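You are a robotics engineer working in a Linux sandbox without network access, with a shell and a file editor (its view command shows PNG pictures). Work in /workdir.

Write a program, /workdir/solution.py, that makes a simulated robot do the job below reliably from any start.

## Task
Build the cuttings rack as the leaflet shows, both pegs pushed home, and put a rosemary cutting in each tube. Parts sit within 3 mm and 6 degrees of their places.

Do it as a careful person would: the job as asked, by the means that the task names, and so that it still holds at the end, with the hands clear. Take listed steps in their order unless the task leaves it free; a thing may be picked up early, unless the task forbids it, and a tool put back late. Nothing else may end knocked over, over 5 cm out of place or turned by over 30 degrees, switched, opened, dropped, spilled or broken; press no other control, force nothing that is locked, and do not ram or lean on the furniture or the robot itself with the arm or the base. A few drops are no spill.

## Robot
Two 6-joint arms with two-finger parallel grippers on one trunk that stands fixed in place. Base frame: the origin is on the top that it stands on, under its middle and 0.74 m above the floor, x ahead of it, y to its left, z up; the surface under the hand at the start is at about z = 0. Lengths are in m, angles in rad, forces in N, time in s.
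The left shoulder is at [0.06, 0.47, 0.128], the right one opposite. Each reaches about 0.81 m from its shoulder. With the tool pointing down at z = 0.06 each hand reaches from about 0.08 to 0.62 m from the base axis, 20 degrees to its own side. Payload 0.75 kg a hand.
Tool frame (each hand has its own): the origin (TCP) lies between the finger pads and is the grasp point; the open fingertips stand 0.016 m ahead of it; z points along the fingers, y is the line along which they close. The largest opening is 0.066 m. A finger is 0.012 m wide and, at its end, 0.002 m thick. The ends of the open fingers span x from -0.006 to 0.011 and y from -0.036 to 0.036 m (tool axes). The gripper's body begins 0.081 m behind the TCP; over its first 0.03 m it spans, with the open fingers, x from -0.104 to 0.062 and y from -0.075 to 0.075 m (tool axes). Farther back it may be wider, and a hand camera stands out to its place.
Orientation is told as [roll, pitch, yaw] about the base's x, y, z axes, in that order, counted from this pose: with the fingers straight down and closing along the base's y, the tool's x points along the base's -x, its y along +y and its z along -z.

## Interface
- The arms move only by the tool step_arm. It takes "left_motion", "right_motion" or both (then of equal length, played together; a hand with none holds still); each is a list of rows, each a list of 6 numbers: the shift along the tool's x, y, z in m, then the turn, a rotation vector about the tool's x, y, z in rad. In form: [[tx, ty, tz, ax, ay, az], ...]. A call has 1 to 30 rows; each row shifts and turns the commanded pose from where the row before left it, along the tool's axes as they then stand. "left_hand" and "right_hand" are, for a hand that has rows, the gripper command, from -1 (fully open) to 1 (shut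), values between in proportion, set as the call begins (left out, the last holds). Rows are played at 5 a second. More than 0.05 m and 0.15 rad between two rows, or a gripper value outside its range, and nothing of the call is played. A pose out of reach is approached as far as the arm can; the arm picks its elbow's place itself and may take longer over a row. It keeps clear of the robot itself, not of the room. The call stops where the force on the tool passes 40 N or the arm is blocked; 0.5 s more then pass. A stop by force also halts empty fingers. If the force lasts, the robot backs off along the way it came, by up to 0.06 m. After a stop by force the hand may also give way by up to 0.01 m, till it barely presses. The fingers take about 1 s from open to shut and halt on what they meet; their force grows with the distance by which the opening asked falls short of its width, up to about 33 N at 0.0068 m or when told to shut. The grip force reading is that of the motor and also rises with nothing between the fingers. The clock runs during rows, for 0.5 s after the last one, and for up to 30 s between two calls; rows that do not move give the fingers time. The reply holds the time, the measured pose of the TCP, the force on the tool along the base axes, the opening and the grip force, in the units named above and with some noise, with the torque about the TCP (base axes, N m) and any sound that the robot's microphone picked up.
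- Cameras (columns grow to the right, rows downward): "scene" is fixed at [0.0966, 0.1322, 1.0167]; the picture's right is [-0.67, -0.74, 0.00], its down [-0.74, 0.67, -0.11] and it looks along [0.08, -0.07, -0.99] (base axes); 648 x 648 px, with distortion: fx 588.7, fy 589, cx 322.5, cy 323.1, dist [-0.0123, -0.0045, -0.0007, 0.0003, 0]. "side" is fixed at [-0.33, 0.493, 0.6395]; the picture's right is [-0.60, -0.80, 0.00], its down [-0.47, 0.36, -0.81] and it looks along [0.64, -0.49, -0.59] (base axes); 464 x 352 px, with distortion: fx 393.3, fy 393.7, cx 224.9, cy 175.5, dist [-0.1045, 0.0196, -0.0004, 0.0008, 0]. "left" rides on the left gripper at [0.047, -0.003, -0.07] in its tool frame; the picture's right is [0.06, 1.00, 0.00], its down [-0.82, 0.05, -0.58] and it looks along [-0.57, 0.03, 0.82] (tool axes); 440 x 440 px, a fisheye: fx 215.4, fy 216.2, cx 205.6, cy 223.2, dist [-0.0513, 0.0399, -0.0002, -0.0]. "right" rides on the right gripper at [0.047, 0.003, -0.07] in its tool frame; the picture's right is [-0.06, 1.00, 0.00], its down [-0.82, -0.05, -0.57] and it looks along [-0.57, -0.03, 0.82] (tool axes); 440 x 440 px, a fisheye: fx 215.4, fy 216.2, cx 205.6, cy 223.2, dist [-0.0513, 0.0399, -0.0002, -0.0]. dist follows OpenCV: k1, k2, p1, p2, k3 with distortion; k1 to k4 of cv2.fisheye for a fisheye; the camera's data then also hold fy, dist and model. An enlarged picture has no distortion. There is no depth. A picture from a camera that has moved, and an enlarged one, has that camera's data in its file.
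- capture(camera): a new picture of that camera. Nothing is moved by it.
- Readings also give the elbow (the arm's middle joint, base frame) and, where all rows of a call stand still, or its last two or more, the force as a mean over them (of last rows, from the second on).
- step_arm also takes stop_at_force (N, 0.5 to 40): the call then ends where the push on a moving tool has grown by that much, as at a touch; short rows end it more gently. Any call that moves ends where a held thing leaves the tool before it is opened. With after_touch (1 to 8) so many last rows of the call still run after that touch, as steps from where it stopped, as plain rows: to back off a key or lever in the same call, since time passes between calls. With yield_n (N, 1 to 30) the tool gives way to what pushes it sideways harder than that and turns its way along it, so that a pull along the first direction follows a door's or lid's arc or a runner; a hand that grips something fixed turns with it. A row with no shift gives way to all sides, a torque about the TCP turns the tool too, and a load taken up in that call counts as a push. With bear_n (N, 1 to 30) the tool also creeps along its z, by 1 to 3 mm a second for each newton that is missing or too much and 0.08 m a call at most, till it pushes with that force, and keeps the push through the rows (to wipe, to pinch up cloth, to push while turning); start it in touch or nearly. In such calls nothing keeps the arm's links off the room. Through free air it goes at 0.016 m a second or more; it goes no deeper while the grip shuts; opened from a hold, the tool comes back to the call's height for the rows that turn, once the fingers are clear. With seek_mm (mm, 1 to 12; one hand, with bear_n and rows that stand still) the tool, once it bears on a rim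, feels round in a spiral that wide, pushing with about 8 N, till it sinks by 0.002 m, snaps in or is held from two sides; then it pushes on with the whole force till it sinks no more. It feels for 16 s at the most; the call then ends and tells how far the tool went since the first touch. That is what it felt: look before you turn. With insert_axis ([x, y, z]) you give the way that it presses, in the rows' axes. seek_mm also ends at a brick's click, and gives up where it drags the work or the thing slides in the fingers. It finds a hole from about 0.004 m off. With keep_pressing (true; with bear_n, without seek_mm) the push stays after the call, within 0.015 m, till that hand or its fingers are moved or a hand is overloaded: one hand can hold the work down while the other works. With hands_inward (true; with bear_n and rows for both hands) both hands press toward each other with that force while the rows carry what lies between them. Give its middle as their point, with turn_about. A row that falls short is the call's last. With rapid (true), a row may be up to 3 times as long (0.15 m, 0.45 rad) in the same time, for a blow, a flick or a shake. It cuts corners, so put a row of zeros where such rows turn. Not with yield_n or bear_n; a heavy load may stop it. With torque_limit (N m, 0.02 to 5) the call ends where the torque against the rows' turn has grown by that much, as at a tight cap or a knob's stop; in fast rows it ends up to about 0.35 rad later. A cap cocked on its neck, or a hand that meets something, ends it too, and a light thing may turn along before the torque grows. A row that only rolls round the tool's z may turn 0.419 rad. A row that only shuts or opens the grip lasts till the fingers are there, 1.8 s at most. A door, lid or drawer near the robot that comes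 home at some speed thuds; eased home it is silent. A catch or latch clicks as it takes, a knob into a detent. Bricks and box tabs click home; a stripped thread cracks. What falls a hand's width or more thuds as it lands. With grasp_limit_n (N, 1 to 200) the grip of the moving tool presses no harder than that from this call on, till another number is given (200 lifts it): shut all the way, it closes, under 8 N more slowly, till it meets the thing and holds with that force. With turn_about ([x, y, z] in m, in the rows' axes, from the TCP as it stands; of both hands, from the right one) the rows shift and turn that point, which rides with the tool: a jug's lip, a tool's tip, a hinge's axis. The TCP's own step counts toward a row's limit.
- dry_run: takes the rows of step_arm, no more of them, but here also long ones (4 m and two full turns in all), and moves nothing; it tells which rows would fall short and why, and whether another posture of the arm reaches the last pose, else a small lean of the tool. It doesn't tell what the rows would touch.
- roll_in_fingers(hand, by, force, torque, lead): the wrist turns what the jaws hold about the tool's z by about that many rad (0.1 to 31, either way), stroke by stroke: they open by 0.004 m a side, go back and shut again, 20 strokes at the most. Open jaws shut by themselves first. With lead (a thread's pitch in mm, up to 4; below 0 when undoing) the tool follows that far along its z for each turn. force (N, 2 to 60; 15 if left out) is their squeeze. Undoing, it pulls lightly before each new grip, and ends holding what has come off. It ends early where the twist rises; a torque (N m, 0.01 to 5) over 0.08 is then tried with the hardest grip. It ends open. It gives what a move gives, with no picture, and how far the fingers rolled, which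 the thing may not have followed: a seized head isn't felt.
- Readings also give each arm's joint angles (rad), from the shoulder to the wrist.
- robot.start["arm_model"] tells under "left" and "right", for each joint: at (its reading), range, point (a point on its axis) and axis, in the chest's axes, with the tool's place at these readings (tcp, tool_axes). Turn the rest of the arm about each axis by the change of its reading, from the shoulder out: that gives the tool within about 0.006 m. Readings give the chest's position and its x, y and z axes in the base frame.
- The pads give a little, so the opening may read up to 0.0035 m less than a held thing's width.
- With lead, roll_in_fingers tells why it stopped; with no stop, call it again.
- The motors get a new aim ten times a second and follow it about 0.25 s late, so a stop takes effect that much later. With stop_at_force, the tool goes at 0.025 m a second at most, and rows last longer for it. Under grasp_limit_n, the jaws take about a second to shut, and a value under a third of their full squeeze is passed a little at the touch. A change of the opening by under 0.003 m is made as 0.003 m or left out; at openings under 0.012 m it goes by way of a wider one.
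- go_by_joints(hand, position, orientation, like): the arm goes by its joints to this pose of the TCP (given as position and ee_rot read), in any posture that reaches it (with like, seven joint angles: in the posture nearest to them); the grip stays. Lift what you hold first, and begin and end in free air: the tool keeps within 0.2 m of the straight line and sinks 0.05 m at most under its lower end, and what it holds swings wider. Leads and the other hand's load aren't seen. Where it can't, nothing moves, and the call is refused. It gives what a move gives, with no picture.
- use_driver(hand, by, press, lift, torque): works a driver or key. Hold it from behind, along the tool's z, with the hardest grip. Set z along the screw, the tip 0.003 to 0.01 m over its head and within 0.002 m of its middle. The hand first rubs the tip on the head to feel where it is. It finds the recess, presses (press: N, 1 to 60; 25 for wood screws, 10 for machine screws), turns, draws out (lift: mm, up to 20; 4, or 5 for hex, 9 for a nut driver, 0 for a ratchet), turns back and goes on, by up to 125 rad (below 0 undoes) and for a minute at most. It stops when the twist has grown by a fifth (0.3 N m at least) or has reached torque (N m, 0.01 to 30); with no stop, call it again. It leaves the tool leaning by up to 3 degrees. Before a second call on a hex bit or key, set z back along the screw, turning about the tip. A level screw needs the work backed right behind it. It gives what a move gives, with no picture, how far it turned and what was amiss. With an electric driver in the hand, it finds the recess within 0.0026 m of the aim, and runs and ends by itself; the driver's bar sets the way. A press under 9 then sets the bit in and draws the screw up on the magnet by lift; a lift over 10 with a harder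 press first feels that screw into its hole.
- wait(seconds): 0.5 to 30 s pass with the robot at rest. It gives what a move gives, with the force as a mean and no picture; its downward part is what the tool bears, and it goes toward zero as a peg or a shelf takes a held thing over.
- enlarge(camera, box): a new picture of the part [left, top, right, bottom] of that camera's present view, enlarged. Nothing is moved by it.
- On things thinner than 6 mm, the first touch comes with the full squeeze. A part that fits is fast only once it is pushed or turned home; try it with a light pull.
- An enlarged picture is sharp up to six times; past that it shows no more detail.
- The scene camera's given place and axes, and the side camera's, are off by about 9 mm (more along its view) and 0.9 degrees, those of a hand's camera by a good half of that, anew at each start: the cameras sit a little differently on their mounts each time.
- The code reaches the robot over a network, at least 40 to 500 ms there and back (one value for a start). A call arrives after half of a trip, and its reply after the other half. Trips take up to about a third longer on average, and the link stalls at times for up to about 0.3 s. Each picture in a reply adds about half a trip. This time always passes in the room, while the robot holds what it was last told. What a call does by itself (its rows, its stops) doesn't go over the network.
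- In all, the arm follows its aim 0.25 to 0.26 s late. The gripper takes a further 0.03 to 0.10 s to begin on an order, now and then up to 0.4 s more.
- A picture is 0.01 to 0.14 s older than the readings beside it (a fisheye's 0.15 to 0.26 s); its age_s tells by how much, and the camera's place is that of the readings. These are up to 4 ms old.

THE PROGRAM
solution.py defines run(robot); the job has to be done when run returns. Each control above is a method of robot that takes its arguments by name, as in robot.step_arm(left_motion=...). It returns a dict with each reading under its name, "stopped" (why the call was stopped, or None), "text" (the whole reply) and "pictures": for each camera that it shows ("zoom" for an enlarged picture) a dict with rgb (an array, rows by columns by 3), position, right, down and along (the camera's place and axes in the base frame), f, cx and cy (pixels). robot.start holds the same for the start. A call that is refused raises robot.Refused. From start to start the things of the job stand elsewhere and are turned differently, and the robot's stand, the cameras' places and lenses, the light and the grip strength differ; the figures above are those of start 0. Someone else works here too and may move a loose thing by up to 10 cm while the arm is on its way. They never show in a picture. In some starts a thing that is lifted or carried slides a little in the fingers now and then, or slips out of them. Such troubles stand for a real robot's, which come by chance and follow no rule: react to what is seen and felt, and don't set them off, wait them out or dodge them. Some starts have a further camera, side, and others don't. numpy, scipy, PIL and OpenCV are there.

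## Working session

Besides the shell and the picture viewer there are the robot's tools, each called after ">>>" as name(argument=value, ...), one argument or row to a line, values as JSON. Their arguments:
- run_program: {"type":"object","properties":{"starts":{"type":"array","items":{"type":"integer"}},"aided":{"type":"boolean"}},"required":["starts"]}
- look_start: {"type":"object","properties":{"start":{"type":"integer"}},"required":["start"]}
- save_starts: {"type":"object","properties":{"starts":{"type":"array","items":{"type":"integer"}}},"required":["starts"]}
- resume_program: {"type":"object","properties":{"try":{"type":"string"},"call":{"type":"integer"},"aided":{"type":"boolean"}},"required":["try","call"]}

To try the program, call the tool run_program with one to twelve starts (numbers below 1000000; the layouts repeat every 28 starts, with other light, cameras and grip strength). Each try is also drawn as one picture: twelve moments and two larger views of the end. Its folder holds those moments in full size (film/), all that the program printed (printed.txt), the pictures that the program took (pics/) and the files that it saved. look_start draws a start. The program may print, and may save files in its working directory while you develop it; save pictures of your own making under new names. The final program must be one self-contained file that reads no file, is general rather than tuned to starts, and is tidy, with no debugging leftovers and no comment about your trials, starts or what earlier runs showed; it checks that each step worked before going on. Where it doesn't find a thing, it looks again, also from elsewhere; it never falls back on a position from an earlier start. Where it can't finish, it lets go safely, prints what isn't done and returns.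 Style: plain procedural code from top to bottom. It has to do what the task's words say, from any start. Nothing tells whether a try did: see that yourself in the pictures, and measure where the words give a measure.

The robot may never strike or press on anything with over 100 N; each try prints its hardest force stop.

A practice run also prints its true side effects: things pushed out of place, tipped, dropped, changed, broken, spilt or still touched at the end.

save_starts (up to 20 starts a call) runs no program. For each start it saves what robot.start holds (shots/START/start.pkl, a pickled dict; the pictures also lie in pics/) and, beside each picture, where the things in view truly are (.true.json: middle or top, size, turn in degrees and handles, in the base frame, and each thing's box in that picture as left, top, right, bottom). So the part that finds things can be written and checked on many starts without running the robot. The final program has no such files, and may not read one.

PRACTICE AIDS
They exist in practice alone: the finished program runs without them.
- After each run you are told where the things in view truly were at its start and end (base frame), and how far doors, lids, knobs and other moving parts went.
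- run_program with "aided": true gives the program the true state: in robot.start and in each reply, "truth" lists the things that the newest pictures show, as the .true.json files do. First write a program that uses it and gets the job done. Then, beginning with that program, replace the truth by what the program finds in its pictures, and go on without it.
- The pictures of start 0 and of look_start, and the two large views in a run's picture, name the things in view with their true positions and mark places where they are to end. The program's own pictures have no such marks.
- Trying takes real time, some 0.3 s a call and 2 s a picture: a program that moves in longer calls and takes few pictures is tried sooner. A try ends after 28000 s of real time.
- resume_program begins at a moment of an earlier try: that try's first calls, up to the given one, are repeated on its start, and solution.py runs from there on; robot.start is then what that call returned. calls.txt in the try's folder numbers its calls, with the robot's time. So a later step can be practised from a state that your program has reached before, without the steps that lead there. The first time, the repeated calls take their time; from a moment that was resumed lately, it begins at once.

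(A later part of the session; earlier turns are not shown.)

```bash
cd /workdir; cat src/p1*.py src/p2*.py
```

```text
"""Builds the cuttings rack and plants it: uprights, rail, pegs, tubes, cuttings.

Parts are found by fitting their edges to the pictures. Each arm is first calibrated against the things on the
table. Every part is then looked at, gripped, measured in the fingers, set in and looked at again.
Poses are 4 x 4 matrices in the base frame. Every part goes into its place along its own -z.
"""
from itertools import islice
from types import SimpleNamespace as Record

import cv2
import numpy as np
from scipy.ndimage import distance_transform_edt, map_coordinates
from scipy.spatial import ConvexHull
from scipy.spatial.transform import Rotation

MM = 0.001
UP = np.array([0.0, 0.0, 1.0])


class Setback(Exception):
    """A step did not work out; the message says how."""


# ---------------------------------------------------------------- poses

def rx(a):
    c, s = np.cos(a), np.sin(a)
    return np.array([[1, 0, 0], [0, c, -s], [0, s, c]])


def ry(a):
    c, s = np.cos(a), np.sin(a)
    return np.array([[c, 0, s], [0, 1, 0], [-s, 0, c]])


def rz(a):
    c, s = np.cos(a), np.sin(a)
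    return np.array([[c, -s, 0], [s, c, 0], [0, 0, 1]])


def rot(vector):
    return cv2.Rodrigues(np.asarray(vector, float))[0]


def rotvec(R):
    return Rotation.from_matrix(R).as_rotvec()


def pose(R=np.eye(3), p=(0, 0, 0)):
    T = np.eye(4)
    T[:3, :3], T[:3, 3] = R, p
    return T


def inv(T):
    return pose(T[:3, :3].T, -T[:3, :3].T @ T[:3, 3])


def apply(T, points):
    return np.asarray(points) @ T[:3, :3].T + T[:3, 3]


def shifted(T, by):
    return pose(T[:3, :3], T[:3, 3] + by)


def small(change):
    """The pose for a shift and a rotation vector."""
    return pose(rot(change[3:]), change[:3])


def between(A, B, share):
    turn = rot(share * rotvec(A[:3, :3].T @ B[:3, :3]))
    return pose(A[:3, :3] @ turn, A[:3, 3] + share * (B[:3, 3] - A[:3, 3]))


def norm(v):
    return np.linalg.norm(v, axis=-1)


def unit(v):
    return np.asarray(v) / norm(v)[..., None]


def heading(T):
    return np.arctan2(T[1, 0], T[0, 0])


def angle(a, b):
    return np.arccos(np.clip(np.dot(a, b), -1, 1))


# ---------------------------------------------------------------- arm kinematics

DOWN = np.diag([-1.0, 1.0, -1.0])
UPPER_ARM, FOREARM, HAND, CRANK = np.hypot(0.3, 0.06), 0.3, 0.1997, np.arctan2(0.06, 0.3)
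JOINT_LOW = np.array([-2.9, -1.7, 0.26, -2.9, 0.12, -2.92])
JOINT_HIGH = np.array([2.9, 1.12, 2.9, 2.9, 2.09, 2.92])
ARM_ERRORS = np.array([0.015, 0.015, 0.015, 0.03, 0.03, 0.04] + [0.008] * 3 + [0.015] * 3 + [0.002] * 3 + [0.006] * 3)


def chain(arm, q):
    """Tool pose, joint axes and a point on each axis, for an arm without errors."""
    s, turned = arm.side, rz(arm.side * q[0])
    elbow = arm.shoulder + turned @ ry(q[1] + CRANK)[:, 2] * UPPER_ARM
    fore = turned @ ry(q[1] + q[2])
    wrist = elbow + fore[:, 2] * FOREARM
    rolled = fore @ rz(s * q[3])
    R = rolled @ ry(q[4]) @ rz(s * q[5])
    axes = np.array([s * UP, turned[:, 1], turned[:, 1], s * fore[:, 2], rolled[:, 1], s * R[:, 2]])
    return pose(R, wrist + R[:, 2] * HAND), axes, np.array([arm.shoulder, arm.shoulder, elbow, wrist, wrist, wrist])


def plain_joints(arm, T):
    """Joint angles for a tool pose, elbow up, for an arm without errors."""
    s, wrist = arm.side, T[:3, 3] - T[:3, 2] * HAND - arm.shoulder
    reach = norm(wrist)
    heading, lean = np.arctan2(wrist[1], wrist[0]), np.arctan2(np.hypot(*wrist[:2]), wrist[2])
    upper = lean - np.arccos(np.clip((UPPER_ARM ** 2 + reach ** 2 - FOREARM ** 2) / (2 * UPPER_ARM * reach), -1, 1))
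    fore = lean + np.arccos(np.clip((FOREARM ** 2 + reach ** 2 - UPPER_ARM ** 2) / (2 * FOREARM * reach), -1, 1))
    M = (rz(heading) @ ry(fore)).T @ T[:3, :3]
    return np.array([s * heading, upper - CRANK, fore - upper + CRANK, s * np.arctan2(M[1, 2], M[0, 2]),
                     np.arccos(np.clip(M[2, 2], -1, 1)), s * np.arctan2(M[2, 1], -M[2, 0])])


def tool_pose(arm, q=None, errors=None):
    """Where the tool truly is; the errors are those of the joints, of the arm's stand and of its flange."""
    q, errors = arm.q if q is None else q, arm.errors if errors is None else errors
    return small(errors[6:12]) @ chain(arm, q + errors[:6])[0] @ small(errors[12:])


def joints_for(arm, T):
    """The joint readings at which the tool truly is at T, or None out of reach."""
    q = plain_joints(arm, inv(small(arm.errors[6:12])) @ T @ inv(small(arm.errors[12:])))
    q_read = q - arm.errors[:6]
    return q_read if q[2] > JOINT_LOW[2] and (q_read > JOINT_LOW).all() and (q_read < JOINT_HIGH).all() else None


def strain(q):
    """How awkward a posture is: stretched, folded, wrist straight, wrist bent or twisted far."""
    over = np.maximum(0, [1.0 - q[2], q[2] - 2.3, 0.8 - q[4], q[4] - 1.8, abs(q[3]) - 1.0, abs(q[5]) - 2.0])
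    return over ** 2 @ [4, 4, 4, 6, 0.5, 1.5] + 0.03 * (q[3] ** 2 + q[5] ** 2)


def lead(arm, q, way):
    """How far the command must lie beyond q against sag and friction; way is each joint's direction, -1 to 1."""
    T, axes, points = chain(arm, q)
    lever = (np.cross(T[:3, 3] - 0.13 * T[:3, 2] - points, -UP) * axes).sum(1)
    sag = np.array([0, 0.0053, 0.0185, 0, -0.001, 0]) - lever * [0, 0.0617, 0.0782, 0.12, 0.014, 0]
    friction = np.array([0.0029, 0.0056, -0.0027, 0.0034, 0.0048, 0.0034]) + np.abs(lever) * [0, 0.029, 0.032, 0, 0, 0]
    return sag + way * np.maximum(friction, 0.002)


# ---------------------------------------------------------------- shapes

def loft(sections, at=(0, 0, 0), turn=np.eye(3)):
    """Rings of corners from sections in mm, each (z, radius) or (z, half x, half y)."""
    a = np.linspace(0, 2 * np.pi, 32, endpoint=False)
    circle, square = np.column_stack([np.cos(a), np.sin(a)]), np.array([[1, 1], [-1, 1], [-1, -1], [1, -1]])
    rings = [np.insert((circle if len(size) == 1 else square) * np.array(size, float), 2, z, 1) for z, *size in sections]
    return [(ring @ turn.T + at) * MM for ring in rings]


def hulls(lofts):
    """The convex pieces of lofts, each as the equations of its faces."""
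    return [np.unique(ConvexHull(np.vstack([a, b])).equations.round(7), axis=0)
            for rings in lofts for a, b in zip(rings, rings[1:]) if norm(a.mean(0) - b.mean(0)) > 1e-6]


def outside(pieces, points):
    """About how far the points lie outside the nearest convex piece; below zero inside."""
    return np.min([(points @ faces[:, :3].T + faces[:, 3]).max(-1) for faces in pieces], 0)


def along_lines(lines, step):
    """Points spread along the lines, and the lines' directions there."""
    points, ways = [np.zeros((0, 3))], [np.zeros((0, 3))]
    for a, b in lines:
        count = max(1, round(norm(b - a) / (step * max(1, norm(b - a) / 0.06) ** 0.5)))
        points.append(a + (np.arange(count)[:, None] + 0.5) / count * (b - a))
        ways.append(np.tile(unit(b - a), (count, 1)))
    return np.vstack(points), np.vstack(ways)


def lump(*lofts):
    """A shape that is only in the way, of sight or of the arm."""
    corners = np.vstack([ring for rings in lofts for ring in rings])
    return Record(solids=hulls(lofts), holes=[], corners=corners, low=corners.min(0), high=corners.max(0))


def make_shape(solids, holes=(), soft=(), step=0.003):
    """A shape with points on its sharp edges; soft lofts take room but show no edges."""
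    shape, lines, flanks = lump(*solids, *soft), [], []
    for k, rings in enumerate([*solids, *holes]):
        edges = [(ring[i - 1], ring[i]) for ring in rings for i in range(len(ring))]
        for a, b in zip(rings, rings[1:]):
            if len(a) == 4:
                edges += zip(a, b)
            elif k < len(solids) and b[0, 2] - a[0, 2] > 0.003:
                flanks.append((a[0, 0], a[0, 2], b[0, 0], b[0, 2]))
        lines += [(a, b) for a, b in edges if len(rings[0]) > 4 or norm(b - a) > 0.0045]
    points, ways = along_lines(lines, step)
    across, a = unit(np.cross(ways, [0.31, 0.57, 0.76])), np.linspace(0, 2 * np.pi, 36, endpoint=False)[:, None, None]
    around = points + 0.0004 * (across * np.cos(a) + np.cross(ways, across) * np.sin(a))
    shape.holes, shape.flanks = hulls(holes), flanks
    filled = ((outside(hulls(solids), around) < 0) & (outside(shape.holes, around) > 0 if holes else True)).sum(0)
    sharp = (filled > 2) & (filled < 34) & (np.abs(filled - 18) >= 3)
    shape.points, shape.ways = points[sharp], ways[sharp]
    return shape


def plate(half_x, half_y, top, floor, pits):
    """A block with pits (x, y, size) sunk into it from above."""
    return make_shape([loft([(0, half_x, half_y), (top, half_x, half_y)])],
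                      [loft([(z, *size) for z in (floor, top, top + 1)], (x, y, 0)) for x, y, *size in pits])


SLOTS, SOCKETS, STOCK = (-125, 125), (-78, -26, 26, 78), (-90, -30, 30, 90)
RACK_PITS = [(x, 0, 8.4, 15.4) for x in SLOTS] + [(x, 0, 13.4) for x in SOCKETS]
PEG_HOLE = 97.1
SHAPES = {
    "base": plate(150, 45, 24, 8, RACK_PITS),
    "rail": plate(150, 25, 16, 0, RACK_PITS),
    "tube holder": plate(56, 120, 40, 4, [(-30, y, 13.5) for y in STOCK]),
    "cutting holder": plate(56, 120, 50, 4, [(30, y, 11.5) for y in STOCK]),
    "upright": make_shape(
        [loft([(0, 6.1, 13.1), (3, 8, 15), (16, 8, 15), (16, 8, 23), (76, 8, 23), (76, 8, 15), (110, 8, 15),
               (113, 6.1, 13.1)])],
        [loft([(z, 4.35, 4.35) for z in (-16, -15, 15, 16)], (0, 0, PEG_HOLE), rx(np.pi / 2))], step=0.002),
    "peg": make_shape([loft([(-52, 2.5, 2.5), (-49.5, 3.9, 3.9), (0, 3.9, 3.9), (0, 10, 10), (26.5, 10, 10),
                             (28, 8.5, 8.5)])], step=0.0015),
    "tube": make_shape([loft([(0, 10), (2.5, 12.5), (125, 12.5)])], [loft([(3, 11), (125, 11), (126, 11)])]),
    "cutting": make_shape([loft([(-10, 8.5), (-6, 9.9), (0, 9.9), (0, 14.5), (13.2, 14.5), (14, 13.7)]),
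                           loft([(-44, 1.4), (-10, 1.4)])], soft=[loft([(14, 8), (35, 11), (53, 5)])], step=0.002),
    "leaflet": make_shape([loft([(0, 210, 96.5), (265, 210, 0.2)], turn=np.array([[1, 0, 0], [0, 1, 0.196], [0, 0, 1]]))]),
    "tank": make_shape([loft([(0, 29.5), (100, 29.5)])], [loft([(3, 27.5), (100, 27.5), (101, 27.5)])]),
    "mast": make_shape([loft([(0, 50), (43, 50)])], soft=[loft([(43, 36, 36), (56, 36, 36)]), loft([(56, 33), (92, 33)]),
                                                          loft([(0, 19), (700, 19)], (0, 0, 85), ry(-0.32))]),
}
ARM_STAND = lump(loft([(0, 112), (87, 112), (87, 60), (157, 60)]))

# One finger as rings of corners (its inner face at y = 0), and balls (x, y, z, radius) that enclose it and the gripper.
FINGER = [np.array([[x1, y, z], [x0, y, z], [x0, 0, z], [x1, 0, z]]) * MM
          for z, x0, x1, y in ((16, -2.5, 9.5, 2), (-16, -12.5, 14, 17), (-48, -26, 26, 27), (-76, -27, 27, 27))]
FINGER_SHAPE = lump(FINGER)
FINGER_RINGS = [a + share * (b - a) for a, b, count in zip(FINGER, FINGER[1:], (6, 3, 2)) for share in np.arange(count) / count]
FINGER_BALLS = np.array([(*point, max(0.0, -0.05 * point[2])) for ring in FINGER_RINGS for a, b in zip(ring, np.roll(ring, 1, 0))
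                         for point in np.linspace(a, b, int(norm(b - a) / 0.011) + 1, endpoint=False)])
GRIPPER_BALLS = MM * np.array(
    [(x, y, -89, 14) for x in (-8, 8) for y in range(-63, 64, 21)] + [(0, 0, z, 45) for z in (-130, -165, -200)]
    + [(-84, 0, -112, 31), (-48, 0, -110, 26), (50, 0, -80, 19), (36, 0, -96, 17)])
MIRROR = pose(np.diag([1.0, -1.0, 1.0]))


def finger_poses(tool, opening):
    return [tool @ side @ pose(p=(0, opening / 2, 0)) for side in (np.eye(4), MIRROR)]


def fingertip_shape(opening):
    """The outline of both fingertips as the hand's camera sees it."""
    line = MM * np.array([(-9, 2.2, -6), (-1.1, -0.1, 16), (8.75, -0.1, 16), (8.75, 1.55, 16), (12.3, 13.2, -6)])
    lines = [pair for T in finger_poses(np.eye(4), opening) for pair in zip(apply(T, line), apply(T, line[1:]))]
    points, ways = along_lines(lines, 0.001)
    return Record(points=points, ways=ways, flanks=[], solids=[], holes=[], low=points.min(0), high=points.max(0))


def crossing(faces, points, way):
    """Where rays enter and leave a convex piece."""
    rate = way @ faces[:, :3].T
    at = -(points @ faces[:, :3].T + faces[:, 3]) / np.where(np.abs(rate) < 1e-9, 1e-9, rate)
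    return np.where(rate <= -1e-9, at, -9).max(1), np.where(rate > -1e-9, at, 9).min(1)


def hidden(shape, points, eye, skin):
    """Which points lie behind more than skin of the shape; all in the shape's frame."""
    way, middle, out = unit(eye - points), (shape.low + shape.high) / 2, np.zeros(len(points), bool)
    near = norm(np.cross(middle - points, way)) < norm(shape.high - middle)
    if near.any():
        points, way = points[near], way[near]
        gaps = [crossing(faces, points, way) for faces in shape.holes]
        for faces in shape.solids:
            enter, leave = crossing(faces, points, way)
            enter, leave = np.maximum(enter, 0), np.minimum(leave, norm(eye - points))
            hollow = sum(np.maximum(0, np.minimum(leave, b) - np.maximum(enter, a)) for a, b in gaps)
            out[near] |= leave - enter - hollow > skin
    return out


def outline(shape, eye):
    """Points and directions on the sharp edges and on the flanks of round parts, as seen from the eye."""
    lines = []
    for r0, z0, r1, z1 in shape.flanks:
        cosine = (r0 + (r1 - r0) * (eye[2] - z0) / (z1 - z0)) / (np.hypot(*eye[:2]) + 1e-9)
        for side in (1, -1) if abs(cosine) < 1 else ():
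            out = rz(np.arctan2(eye[1], eye[0]) + side * np.arccos(cosine))[:, 0]
            lines.append((out * r0 + UP * z0, out * r1 + UP * z1))
    points, ways = along_lines(lines, 0.0015)
    return np.vstack([shape.points, points]), np.vstack([shape.ways, ways])
```

```bash
cd /workdir; cat src/p3*.py src/p4*.py src/p5*.py
```

```text
# ---------------------------------------------------------------- pictures and edge fitting

def make_picture(data):
    """A picture with its lens and its camera's given pose; blinds are the (shape, pose) that ride in front of it."""
    u, _, v = np.linalg.svd(np.column_stack([data["right"], data["down"], data["along"]]))
    return Record(rgb=data["rgb"], focus=np.array([data["f"], data.get("fy", data["f"])]),
                  centre=np.array([data["cx"], data["cy"]]), model=data.get("model"), dist=data.get("dist"),
                  camera=pose(u @ v, data["position"]), blinds=[], cache={})


def to_pixel(pic, X):
    """Pixels of points that are given in the camera's frame."""
    k = pic.dist
    if pic.model == "fisheye":
        r = norm(X[..., :2])[..., None] + 1e-12
        t = np.arctan2(r, X[..., 2:])
        flat = X[..., :2] / r * t * np.polyval([k[3], k[2], k[1], k[0], 1], t * t)
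    else:
        flat = X[..., :2] / np.maximum(X[..., 2:], 1e-6)
        if pic.model:
            flat = flat * np.polyval([k[4], k[1], k[0], 1], np.minimum(norm(flat)[..., None] ** 2, 2))
    return flat * pic.focus + pic.centre


def project(pic, points):
    return to_pixel(pic, apply(inv(pic.camera), points))


def on_plane(pic, pixel, z):
    """The point at height z that shows at a pixel."""
    flat = (np.asarray(pixel, float) - pic.centre) / pic.focus
    t = norm(flat) + 1e-9
    ray = pic.camera[:3, :3] @ (np.append(flat / t * np.sin(t), np.cos(t)) if pic.model == "fisheye" else [*flat, 1])
    return pic.camera[:3, 3] + ray * (z - pic.camera[2, 3]) / min(ray[2], -0.01)


def in_picture(pic, pixels, margin=4):
    inside = ((pixels > margin) & (pixels < np.array(pic.rgb.shape[1::-1]) - 1 - margin)).all(-1)
    return inside & (norm(pixels - pic.centre) < 1.04 * pic.focus[0]) if pic.model == "fisheye" else inside


def sample(image, pixels):
    grid = np.asarray(pixels, np.float32)
    return cv2.remap(image, grid[..., 0], grid[..., 1], cv2.INTER_LINEAR, borderMode=cv2.BORDER_REPLICATE)


def cut_out(pic, point, radius, pixel_size=0.0):
    """The part of a picture around a point, scaled down where its pixels are finer than pixel_size there."""
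    per_metre = pic.focus[0] / norm(point - pic.camera[:3, 3])
    middle, half, size = project(pic, point), 1.3 * radius * per_metre, np.array(pic.rgb.shape[1::-1])
    low, high = np.clip(middle - half, 0, size - 16).astype(int), np.clip(middle + half, 16, size).astype(int)
    rgb = pic.rgb[low[1]:max(high[1], low[1] + 16), low[0]:max(high[0], low[0] + 16)]
    scale = 1 / max(1.0, pixel_size * per_metre)
    rgb = cv2.resize(rgb, None, fx=scale, fy=scale, interpolation=cv2.INTER_AREA)
    return Record(**{**vars(pic), "rgb": rgb, "focus": pic.focus * scale,
                     "centre": (pic.centre - low + 0.5) * scale - 0.5, "cache": {}})


def tone(pic):
    """The picture with even contrast in light and shade, and its colours stressed."""
    if "tone" not in pic.cache:
        value = np.sqrt(pic.rgb.astype(np.float32) + 6)
        value *= 10 / np.percentile(value, 75)
        grey = value.mean(2, keepdims=True)
        pic.cache["tone"] = cv2.GaussianBlur(grey, (0, 0), 0.6)[..., None] + 2.5 * cv2.GaussianBlur(value - grey, (0, 0), 1)
    return pic.cache["tone"]


def edge_maps(pic, blur):
    """For eight directions, how much of an edge across that direction lies within about blur pixels."""
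    if "edges" not in pic.cache:
        gx, gy = (cv2.Sobel(tone(pic), cv2.CV_32F, *order, scale=0.125) for order in ((1, 0), (0, 1)))
        xx, xy, yy = ((a * b).mean(2) for a, b in ((gx, gx), (gx, gy), (gy, gy)))
        pic.cache["edges"] = []
        for c, s in [(float(np.cos(a)), float(np.sin(a))) for a in np.arange(8) * np.pi / 8]:
            across = np.maximum(xx * c * c + 2 * xy * c * s + yy * s * s, 0)
            edge = np.maximum(np.sqrt(across) - 1.7 * np.sqrt(np.maximum(xx + yy - across, 0)), 0) ** 2
            pic.cache["edges"].append(edge / (edge + 0.04))
    if pic.cache.get("blur") != blur:
        disc = cv2.getStructuringElement(cv2.MORPH_ELLIPSE, (2 * (blur // 2) + 1,) * 2)
        maps = [cv2.GaussianBlur(cv2.dilate(edges, disc), (0, 0), 0.6 * blur) for edges in pic.cache["edges"]]
        pic.cache.update(blur=blur, maps=np.array(maps))
    return pic.cache["maps"]


def in_sight(pic, points, others):
    """Which points the picture shows, with neither the fingers nor the other things in the way."""
    seen = in_picture(pic, project(pic, points))
    for shape, T in [*((blind, pic.camera @ at) for blind, at in pic.blinds), *others]:
        seen &= ~hidden(shape, apply(inv(T), points), apply(inv(T), pic.camera[:3, 3]), 0.002)
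    return seen


def visible_edges(pic, camera, shape, T, others):
    """The edge points of the shape at T that the camera sees: the points, their pixels and the edges' normals."""
    points, ways = outline(shape, apply(inv(T), camera[:3, 3]))
    seen = inv(camera) @ T
    X = apply(seen, points)
    pixels = to_pixel(pic, X)
    along = to_pixel(pic, apply(seen, points + 1e-4 * ways)) - pixels
    keep = np.flatnonzero((X[:, 2] > 0.01) & in_picture(pic, pixels) & (norm(along) > 2.5e-5 * pic.focus[0] / norm(X)))
    blinds = [(blind, camera @ at) for blind, at in pic.blinds]
    for other, at in [(shape, T), *blinds, *others]:
        skin = 0.0004 if at is T else 0.002
        keep = keep[~hidden(other, apply(inv(at) @ T, points[keep]), apply(inv(at), camera[:3, 3]), skin)]
    return points[keep], pixels[keep], unit(along[keep])[:, ::-1] * [1, -1]


def direction_index(normals):
    return np.round(np.arctan2(normals[:, 1], normals[:, 0]) * 8 / np.pi).astype(int) % 8


def linearise(views, place, x):
    """The visible edges of each view (picture, shape, things in the way), and how their pixels move with x.

    place(x) gives the camera's and the shape's pose for each view; x counts in units of its expected spread.
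    """
    moved, found = [place(x + 0.01 * change) for change in np.eye(len(x))], []
    for k, ((pic, shape, others), (camera, T)) in enumerate(zip(views, place(x))):
        points, pixels, normals = visible_edges(pic, camera, shape, T, others)
        if len(points):
            slope = [(to_pixel(pic, apply(inv(m[k][0]) @ m[k][1], points)) - pixels) / 0.01 for m in moved]
            found.append(Record(pic=pic, pixels=pixels, normals=normals, slope=np.stack(slope, -1)))
    return found


def search(views, place, x, count=1200):
    """Coarse fit: a shrinking cloud of guesses is scored against ever sharper edge maps."""
    rng, found = np.random.default_rng(0), linearise(views, place, x)
    total = sum(len(edges.pixels) for edges in found)
    if total < 15:
        return x
    for edges in found:
        keep = np.linspace(0, len(edges.pixels) - 1, int(np.ceil(len(edges.pixels) * min(1, 300 / total)))).astype(int)
        edges.pixels, edges.slope, edges.index = edges.pixels[keep], edges.slope[keep], direction_index(edges.normals[keep])
    slope = np.vstack([edges.slope for edges in found])
    gains, axes = np.linalg.eigh(np.einsum("nij,nik->jk", slope, slope) / len(slope))
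    cloud = best = np.vstack([np.zeros(len(x)), rng.normal(size=(3 * count, len(x)))])
    for blur in [b for b in (8, 5, 5, 3, 3, 2, 2, 1, 1) if b <= max(1, np.sqrt(gains.sum()) / 2.5)]:
        score = -0.002 * ((cloud + x) ** 2).sum(1)
        for edges in found:
            maps = edge_maps(edges.pic, blur)
            at = edges.pixels + 0.5 + (cloud @ edges.slope.reshape(-1, len(x)).T).reshape(len(cloud), -1, 2)
            at = np.clip(at, 0, np.array(maps.shape[:0:-1]) - 1).astype(int)
            score += maps[edges.index, at[..., 1], at[..., 0]].sum(1) / len(slope)
        best = cloud[np.argsort(-score)[:count // 30]]
        jitter = rng.normal(size=(count, len(x))) * np.minimum(0.7 * blur / np.sqrt(np.abs(gains) + 1e-9), 0.5) @ axes.T
        cloud = np.vstack([best, best[rng.integers(len(best), size=count)] + jitter * rng.uniform(0.3, 1.2, (count, 1))])
    return x + best[0]


def contrasts(image, edges, steps):
    """How fast an image changes at the steps along each edge point's normal."""
    normals = edges.normals[:, None]
    line = edges.pixels[:, None] + np.r_[steps[0] - 0.5, steps, steps[-1] + 0.5][:, None] * normals
    profile = sum(sample(image, line + aside * normals[..., ::-1] * [1, -1]) for aside in (-1.5, 0, 1.5)) / 3
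    contrast = np.sqrt(((profile[:, 2:] - profile[:, :-2]) ** 2).mean(2))
    a, b, c = contrast[:, :-2], contrast[:, 1:-1], contrast[:, 2:]
    return ((b >= a) & (b > c)) * b, steps[1:-1] + np.clip(0.25 * (a - c) / np.minimum(a - 2 * b + c, -1e-9), -1, 1)


def edge_offsets(edges, window):
    """Along each normal: how far off the likeliest edge within the window lies, and its strength.

    The edge is picked by tone, then located in linear light, where blur does not shift it.
    """
    if "linear" not in edges.pic.cache:
        edges.pic.cache["linear"] = cv2.GaussianBlur((edges.pic.rgb / np.float32(255)) ** 2, (0, 0), 0.6)
    steps, rows = np.arange(-np.ceil(2 * window) - 1, np.ceil(2 * window) + 1.5, 0.5), np.arange(len(edges.pixels))
    strength, rough = contrasts(tone(edges.pic), edges, steps)
    best = (strength / (strength + 0.4) * np.exp(-0.5 * (steps[1:-1] / window) ** 2)).argmax(1)
    peak, fine = contrasts(edges.pic.cache["linear"], edges, steps)
    rough = rough[rows, best]
    peak *= np.abs(fine - rough[:, None]) < 1
    return np.where(peak.max(1) > 0, fine[rows, peak.argmax(1)], rough), strength[rows, best]


def polish(views, place, x, windows=(3, 2, 1.5, 1.0)):
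    """Fine fit by robust least squares. Gives x, its covariance and the share of the edges that truly show."""
    result = Record(x=x, covariance=np.eye(len(x)), support=0.0, count=0)
    for window in windows:
        found = linearise(views, place, x)
        if not found:
            break
        A = np.vstack([np.einsum("ni,nij->nj", edges.normals, edges.slope) for edges in found])
        offset, strength = np.hstack([edge_offsets(edges, window) for edges in found])
        step = np.zeros(len(x))
        for _ in range(4):
            weight = strength ** 2 / (strength ** 2 + 0.03) / (1 + ((offset - A @ step) / (0.6 * window)) ** 2) ** 2 / 2.25
            covariance = np.linalg.inv((A.T * weight) @ A + np.eye(len(x)))
            step = covariance @ (A.T @ (weight * offset) - x)
        x = x + step
        support = np.mean(strength ** 2 / (strength ** 2 + 0.02) * np.exp(-((offset - A @ step) / 0.9) ** 2))
        result = Record(x=x, covariance=covariance, support=support, count=len(offset))
    return result


# ---------------------------------------------------------------- keeping clear

WIDEST, BODY_MARGIN = 0.066, 0.003
GRID_LOW, GRID_STEP, GRID_SIZE = np.array([0.18, -0.6, 0.005]), 0.01, (55, 115, 29)


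def standing(job, but=()):
    """The parts whose place on the table or in the rack is known."""
    return [part for part in job.parts if part.state in ("loose", "set") and not any(part is other for other in but)]


def solids(job, but=()):
    return [(part.shape, part.pose) for part in standing(job, but)]


def arm_balls(arm, q, opening, load=None):
    """Balls (x, y, z, radius) that cover the arm; load is a held part's shape and its pose in the tool."""
    tool, joints = tool_pose(arm, q), apply(small(arm.errors[6:12]), chain(arm, q + arm.errors[:6])[2])
    sets = [(FINGER_BALLS, T) for T in finger_poses(tool, opening)] + [(GRIPPER_BALLS, tool)]
    if load:
        sets.append((np.insert(np.vstack([load[0].points[::12], load[0].corners[::7]]), 3, 0, 1), tool @ load[1]))
    links = np.vstack([np.linspace(joints[0], joints[2], 8)[5:], np.linspace(joints[2], joints[3], 8)[1:-1]])
    return np.vstack([np.column_stack([apply(T, balls[:, :3]), balls[:, 3]]) for balls, T in sets]
                     + [np.column_stack([links, [0.035] * 7 + [0.047] * 2])])


def gaps(job, balls, but=()):
    """For each ball, its distance from the table, from the known things and from unknown clutter."""
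    centres, radii, known = balls[:, :3], balls[:, 3], np.full(len(balls), 0.03)
    body = [(SHAPES["mast"], job.mast)] + [(ARM_STAND, shifted(job.mast, arm.shoulder * [1, 1, 0])) for arm in job.arms]
    for (shape, T), margin in [(thing, 0.0) for thing in solids(job, but)] + [(thing, BODY_MARGIN) for thing in body]:
        local = apply(inv(T), centres)
        near = np.maximum(shape.low - local, local - shape.high).max(1) < radii + 0.03
        if near.any():
            known[near] = np.minimum(known[near], outside(shape.solids, local[near]) - radii[near] - margin)
    clutter = map_coordinates(job.clutter, ((centres - GRID_LOW) / GRID_STEP).T, order=1, cval=1.0) - radii
    return centres[:, 2] - radii, known, clutter


def path_length(arm, a, b):
    """How many rows a move takes at full pace."""
    A, B = chain(arm, a)[0], chain(arm, b)[0]
    return max(norm(B[:3, 3] - A[:3, 3]) / 0.036, norm(rotvec(A[:3, :3].T @ B[:3, :3])) / 0.12, np.abs(b - a).max() / 0.12)


def route(job, arm, goal):
    """Joint waypoints to the goal that keep the arm and its load clear, raised where that is needed."""
    rng, best = np.random.default_rng(0), (np.inf, None)
    load = arm.held and (arm.held.shape, arm.in_tool)
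    for trial in range(60):
        lifts = [rng.uniform([0, -0.6, -0.35, 0, -0.1, 0], [0, 0, 0.45, 0, 0.3, 0]) * min(1, trial / 15) for _ in "ab"]
        points = [arm.q] + [np.clip(q + lift, JOINT_LOW + 0.1, JOINT_HIGH) for q, lift in zip((arm.q, goal), lifts) if trial]
        legs = [(a, b, path_length(arm, a, b)) for a, b in zip(points, points[1:] + [goal])]
        cost = sum(length for _, _, length in legs)
        if cost < best[0]:
            path = [q for a, b, length in legs for q in np.linspace(a, b, int(2 * length) + 2)[1:]]
            table, known, clutter = gaps(job, np.vstack([arm_balls(arm, q, arm.opening, load) for q in path]))
            known, clutter = (gap.reshape(len(path), -1).min(1) for gap in (np.minimum(table, known), clutter))
            cost += 3e5 * (np.maximum(0, 0.022 - known) ** 2).sum() + 3e4 * (np.maximum(0, 0.02 - clutter) ** 2).sum()
            best = min(best, (cost, points[1:] + [goal]), key=lambda option: option[0])
            if cost < 1.3 * path_length(arm, arm.q, goal) + 4:
                break
    return best[1]


# ---------------------------------------------------------------- moving

def read_pose(reply, arm):
    turn = Rotation.from_euler("xyz", reply[arm.name + "_ee_rot"]).as_matrix()
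    return pose(turn @ DOWN, reply[arm.name + "_position"])


def note(job, reply):
    """Takes over the readings of a reply. The tool's pose is read more finely than the joints are."""
    for arm in job.arms:
        coarse, fine = np.delete(reply[arm.name + "_joint angles"], 2), plain_joints(arm, read_pose(reply, arm))
        arm.q = fine if np.abs(fine - coarse).max() < 0.1 else coarse
        arm.opening = reply[arm.name + "_opening"]
    return reply


def make_arm(start, name, side):
    arm = Record(name=name, side=side, shoulder=np.array([0.06, -0.47 * side, 0.128]), errors=np.zeros(18),
                 way=np.zeros(6), bias=np.zeros(6), held=None, in_tool=None, parked=False, anchored=False, stops=[])
    arm.q = arm.aim = arm.command = plain_joints(arm, read_pose(start, arm))
    arm.opening = start[name + "_opening"]
    arm.mount = inv(read_pose(start, arm)) @ make_picture(start["pictures"][name]).camera
    return arm


def timed(arm, waypoints, pace):
    """One set of joint angles for each row along the waypoints, easing in and out."""
    fine = np.vstack([waypoints[:1]] + [np.linspace(a, b, 5)[1:] for a, b in zip(waypoints, waypoints[1:])])
    marks = np.cumsum([0] + [path_length(arm, a, b) + 1e-9 for a, b in zip(fine, fine[1:])])
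    count = int(marks[-1] / pace) + 3
    speed = np.minimum(np.minimum(np.arange(count) + 0.7, np.arange(count)[::-1] + 0.4) / 2, 1)
    at = np.cumsum([0, *speed]) / speed.sum() * marks[-1]
    return np.column_stack([np.interp(at, marks, column) for column in fine.T])


def rows_to(arm, command):
    """The rows that take the arm's command to new joint angles."""
    count = int(path_length(arm, arm.command, command) / 1.2) + 1
    poses = [chain(arm, q)[0] for q in np.linspace(arm.command, command, count + 1)]
    arm.command = command
    return [[*step[:3, 3].tolist(), *rotvec(step[:3, :3]).tolist()] for step in map(np.matmul, map(inv, poses), poses[1:])]


def play(job, arm, rows, **options):
    for first in range(0, len(rows), 30):
        reply = note(job, job.robot.step_arm(**{arm.name + "_motion": rows[first:first + 30]}, **options))
        if reply["stopped"] or "out of reach" in reply["text"]:
            arm.aim, arm.command, arm.way, arm.bias, arm.anchored = arm.q, arm.q, np.zeros(6), np.zeros(6), False
            arm.stops.append(arm.q)
            raise Setback(f"the {arm.name} arm was stopped: {reply['stopped'] or 'out of reach'}")


def anchor(job, arm):
    """Sets the command by an absolute pose, as rows only tell changes."""
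    command = arm.q + lead(arm, arm.q, 0)
    T = chain(arm, command)[0]
    try:
        note(job, job.robot.go_by_joints(hand=arm.name, position=T[:3, 3].tolist(),
                                         orientation=Rotation.from_matrix(T[:3, :3] @ DOWN).as_euler("xyz").tolist()))
        arm.command, arm.way, arm.bias, arm.anchored = command, np.zeros(6), np.zeros(6), True
    except job.robot.Refused:
        pass


def drive(job, arm, waypoints, pace=1.0, touching=False, **options):
    """Moves along joint waypoints. In free air, what the joints fall short by is made up for in the next move."""
    path, rows = timed(arm, [arm.aim if touching else arm.q, *waypoints], pace), []
    moving = np.abs(path - path[0]).max(0) > 0.001
    for q, ahead in zip(path, [*path[1:], path[-1]]):
        arm.way = moving * np.clip(arm.way + (ahead - q) / 0.001, -1, 1)
        rows += rows_to(arm, q + lead(arm, q, arm.way) + arm.bias)
    arm.aim, arm.parked = path[-1], False
    play(job, arm, rows + [[0.0] * 6], **options)
    if not touching:
        arm.bias = np.clip(arm.bias + 0.6 * np.abs(arm.way) * (arm.aim - arm.q), -0.04, 0.04)


def straight(arm, A, B):
    """Joint waypoints along the straight line from tool pose A to B."""
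    count = int(norm(B[:3, 3] - A[:3, 3]) / 0.015 + norm(rotvec(A[:3, :3].T @ B[:3, :3])) / 0.15) + 1
    waypoints = [joints_for(arm, between(A, B, (k + 1) / count)) for k in range(count)]
    if any(q is None or np.abs(q - last).max() > 1 for q, last in zip(waypoints, [arm.q, *waypoints])):
        raise Setback(f"the {arm.name} arm cannot follow a straight line there")
    return waypoints


def slide(job, arm, T, pace=0.4, touching=False, **options):
    """Moves the tool in a straight line."""
    drive(job, arm, straight(arm, tool_pose(arm, arm.aim if touching else arm.q), T), pace, touching, **options)


def set_fingers(job, arm, opening, **options):
    play(job, arm, [[0.0] * 6], **{arm.name + "_hand": float(1 - 2 * min(opening, WIDEST) / WIDEST)}, **options)


def park(job, arm):
    """Takes the arm out to its own side, clear of the work and of the scene camera's view."""
    if not arm.parked:
        aside = pose(rz(-0.6 * arm.side) @ DOWN, (0.25, -0.6 * arm.side, 0.32))
        drive(job, arm, route(job, arm, plain_joints(arm, aside)))
        if not arm.anchored:
            anchor(job, arm)
        arm.parked = True


def travel(job, arm, q):
    """Takes the arm to a posture through free air, once the other arm is out of the way."""
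    for other in job.arms:
        if other is not arm:
            park(job, other)
    if not arm.anchored:
        anchor(job, arm)
    drive(job, arm, route(job, arm, q))


# ---------------------------------------------------------------- taking pictures

def hand_picture(job, arm, around=None, radius=0.0):
    """A picture from the hand, whole or enlarged around a point, with the camera's calibrated pose."""
    if around is None:
        pic = make_picture(job.robot.capture(camera=arm.name)["pictures"][arm.name])
    else:
        lens = Record(**{**vars(job.lenses[arm.name]), "camera": tool_pose(arm) @ arm.mount})
        half = float(np.clip(radius * lens.focus[0] / norm(around - lens.camera[:3, 3]), 40, 140))
        middle = np.clip(project(lens, around), half, np.array(lens.rgb.shape[1::-1]) - half)
        box = [int(v) for v in (*(middle - half), *(middle + half))]
        pic = make_picture(job.robot.enlarge(camera=arm.name, box=box)["pictures"]["zoom"])
    pic.q, pic.opening = arm.q, arm.opening
    return seat(arm, pic)


def seat(arm, pic):
    """Gives a hand's picture the camera pose that the calibration tells, and the fingers in front of it."""
    pic.camera = tool_pose(arm, pic.q) @ arm.mount
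    pic.blinds = [(FINGER_SHAPE, T) for T in finger_poses(inv(arm.mount), pic.opening - 0.001)]
    return pic


def scene_picture(job):
    """The scene camera's view with both arms aside, joined from four enlarged pictures."""
    for arm in job.arms:
        park(job, arm)
    lens = job.lenses["scene"]
    height, width = lens.rgb.shape[:2]
    whole = Record(rgb=np.zeros((2 * height, 2 * width, 3), np.float32), focus=2 * lens.focus, centre=2 * lens.centre,
                   model=None, dist=None, camera=lens.camera, blinds=[], cache={})
    weights = np.zeros_like(whole.rgb[..., :1]) + 1e-6
    for left, top in ((0, 0), (0.47, 0), (0, 0.47), (0.47, 0.47)):
        box = [int(v) for v in (left * width, top * height, (left + 0.53) * width, (top + 0.53) * height)]
        tile = make_picture(job.robot.enlarge(camera="scene", box=box)["pictures"]["zoom"])
        scale = whole.focus / tile.focus
        warp = np.column_stack([np.diag(scale), whole.centre - scale * tile.centre])
        fade = np.outer(*(np.minimum(np.arange(n), np.arange(n)[::-1]) for n in tile.rgb.shape[:2])).astype(np.float32)
        fade = cv2.warpAffine(fade, warp, (2 * width, 2 * height))[..., None]
        whole.rgb += fade * cv2.warpAffine(tile.rgb, warp, (2 * width, 2 * height), flags=cv2.INTER_CUBIC,
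                                           borderMode=cv2.BORDER_REPLICATE)
        weights += fade
    whole.rgb = (whole.rgb / weights).round().astype(np.uint8)
    return whole
```

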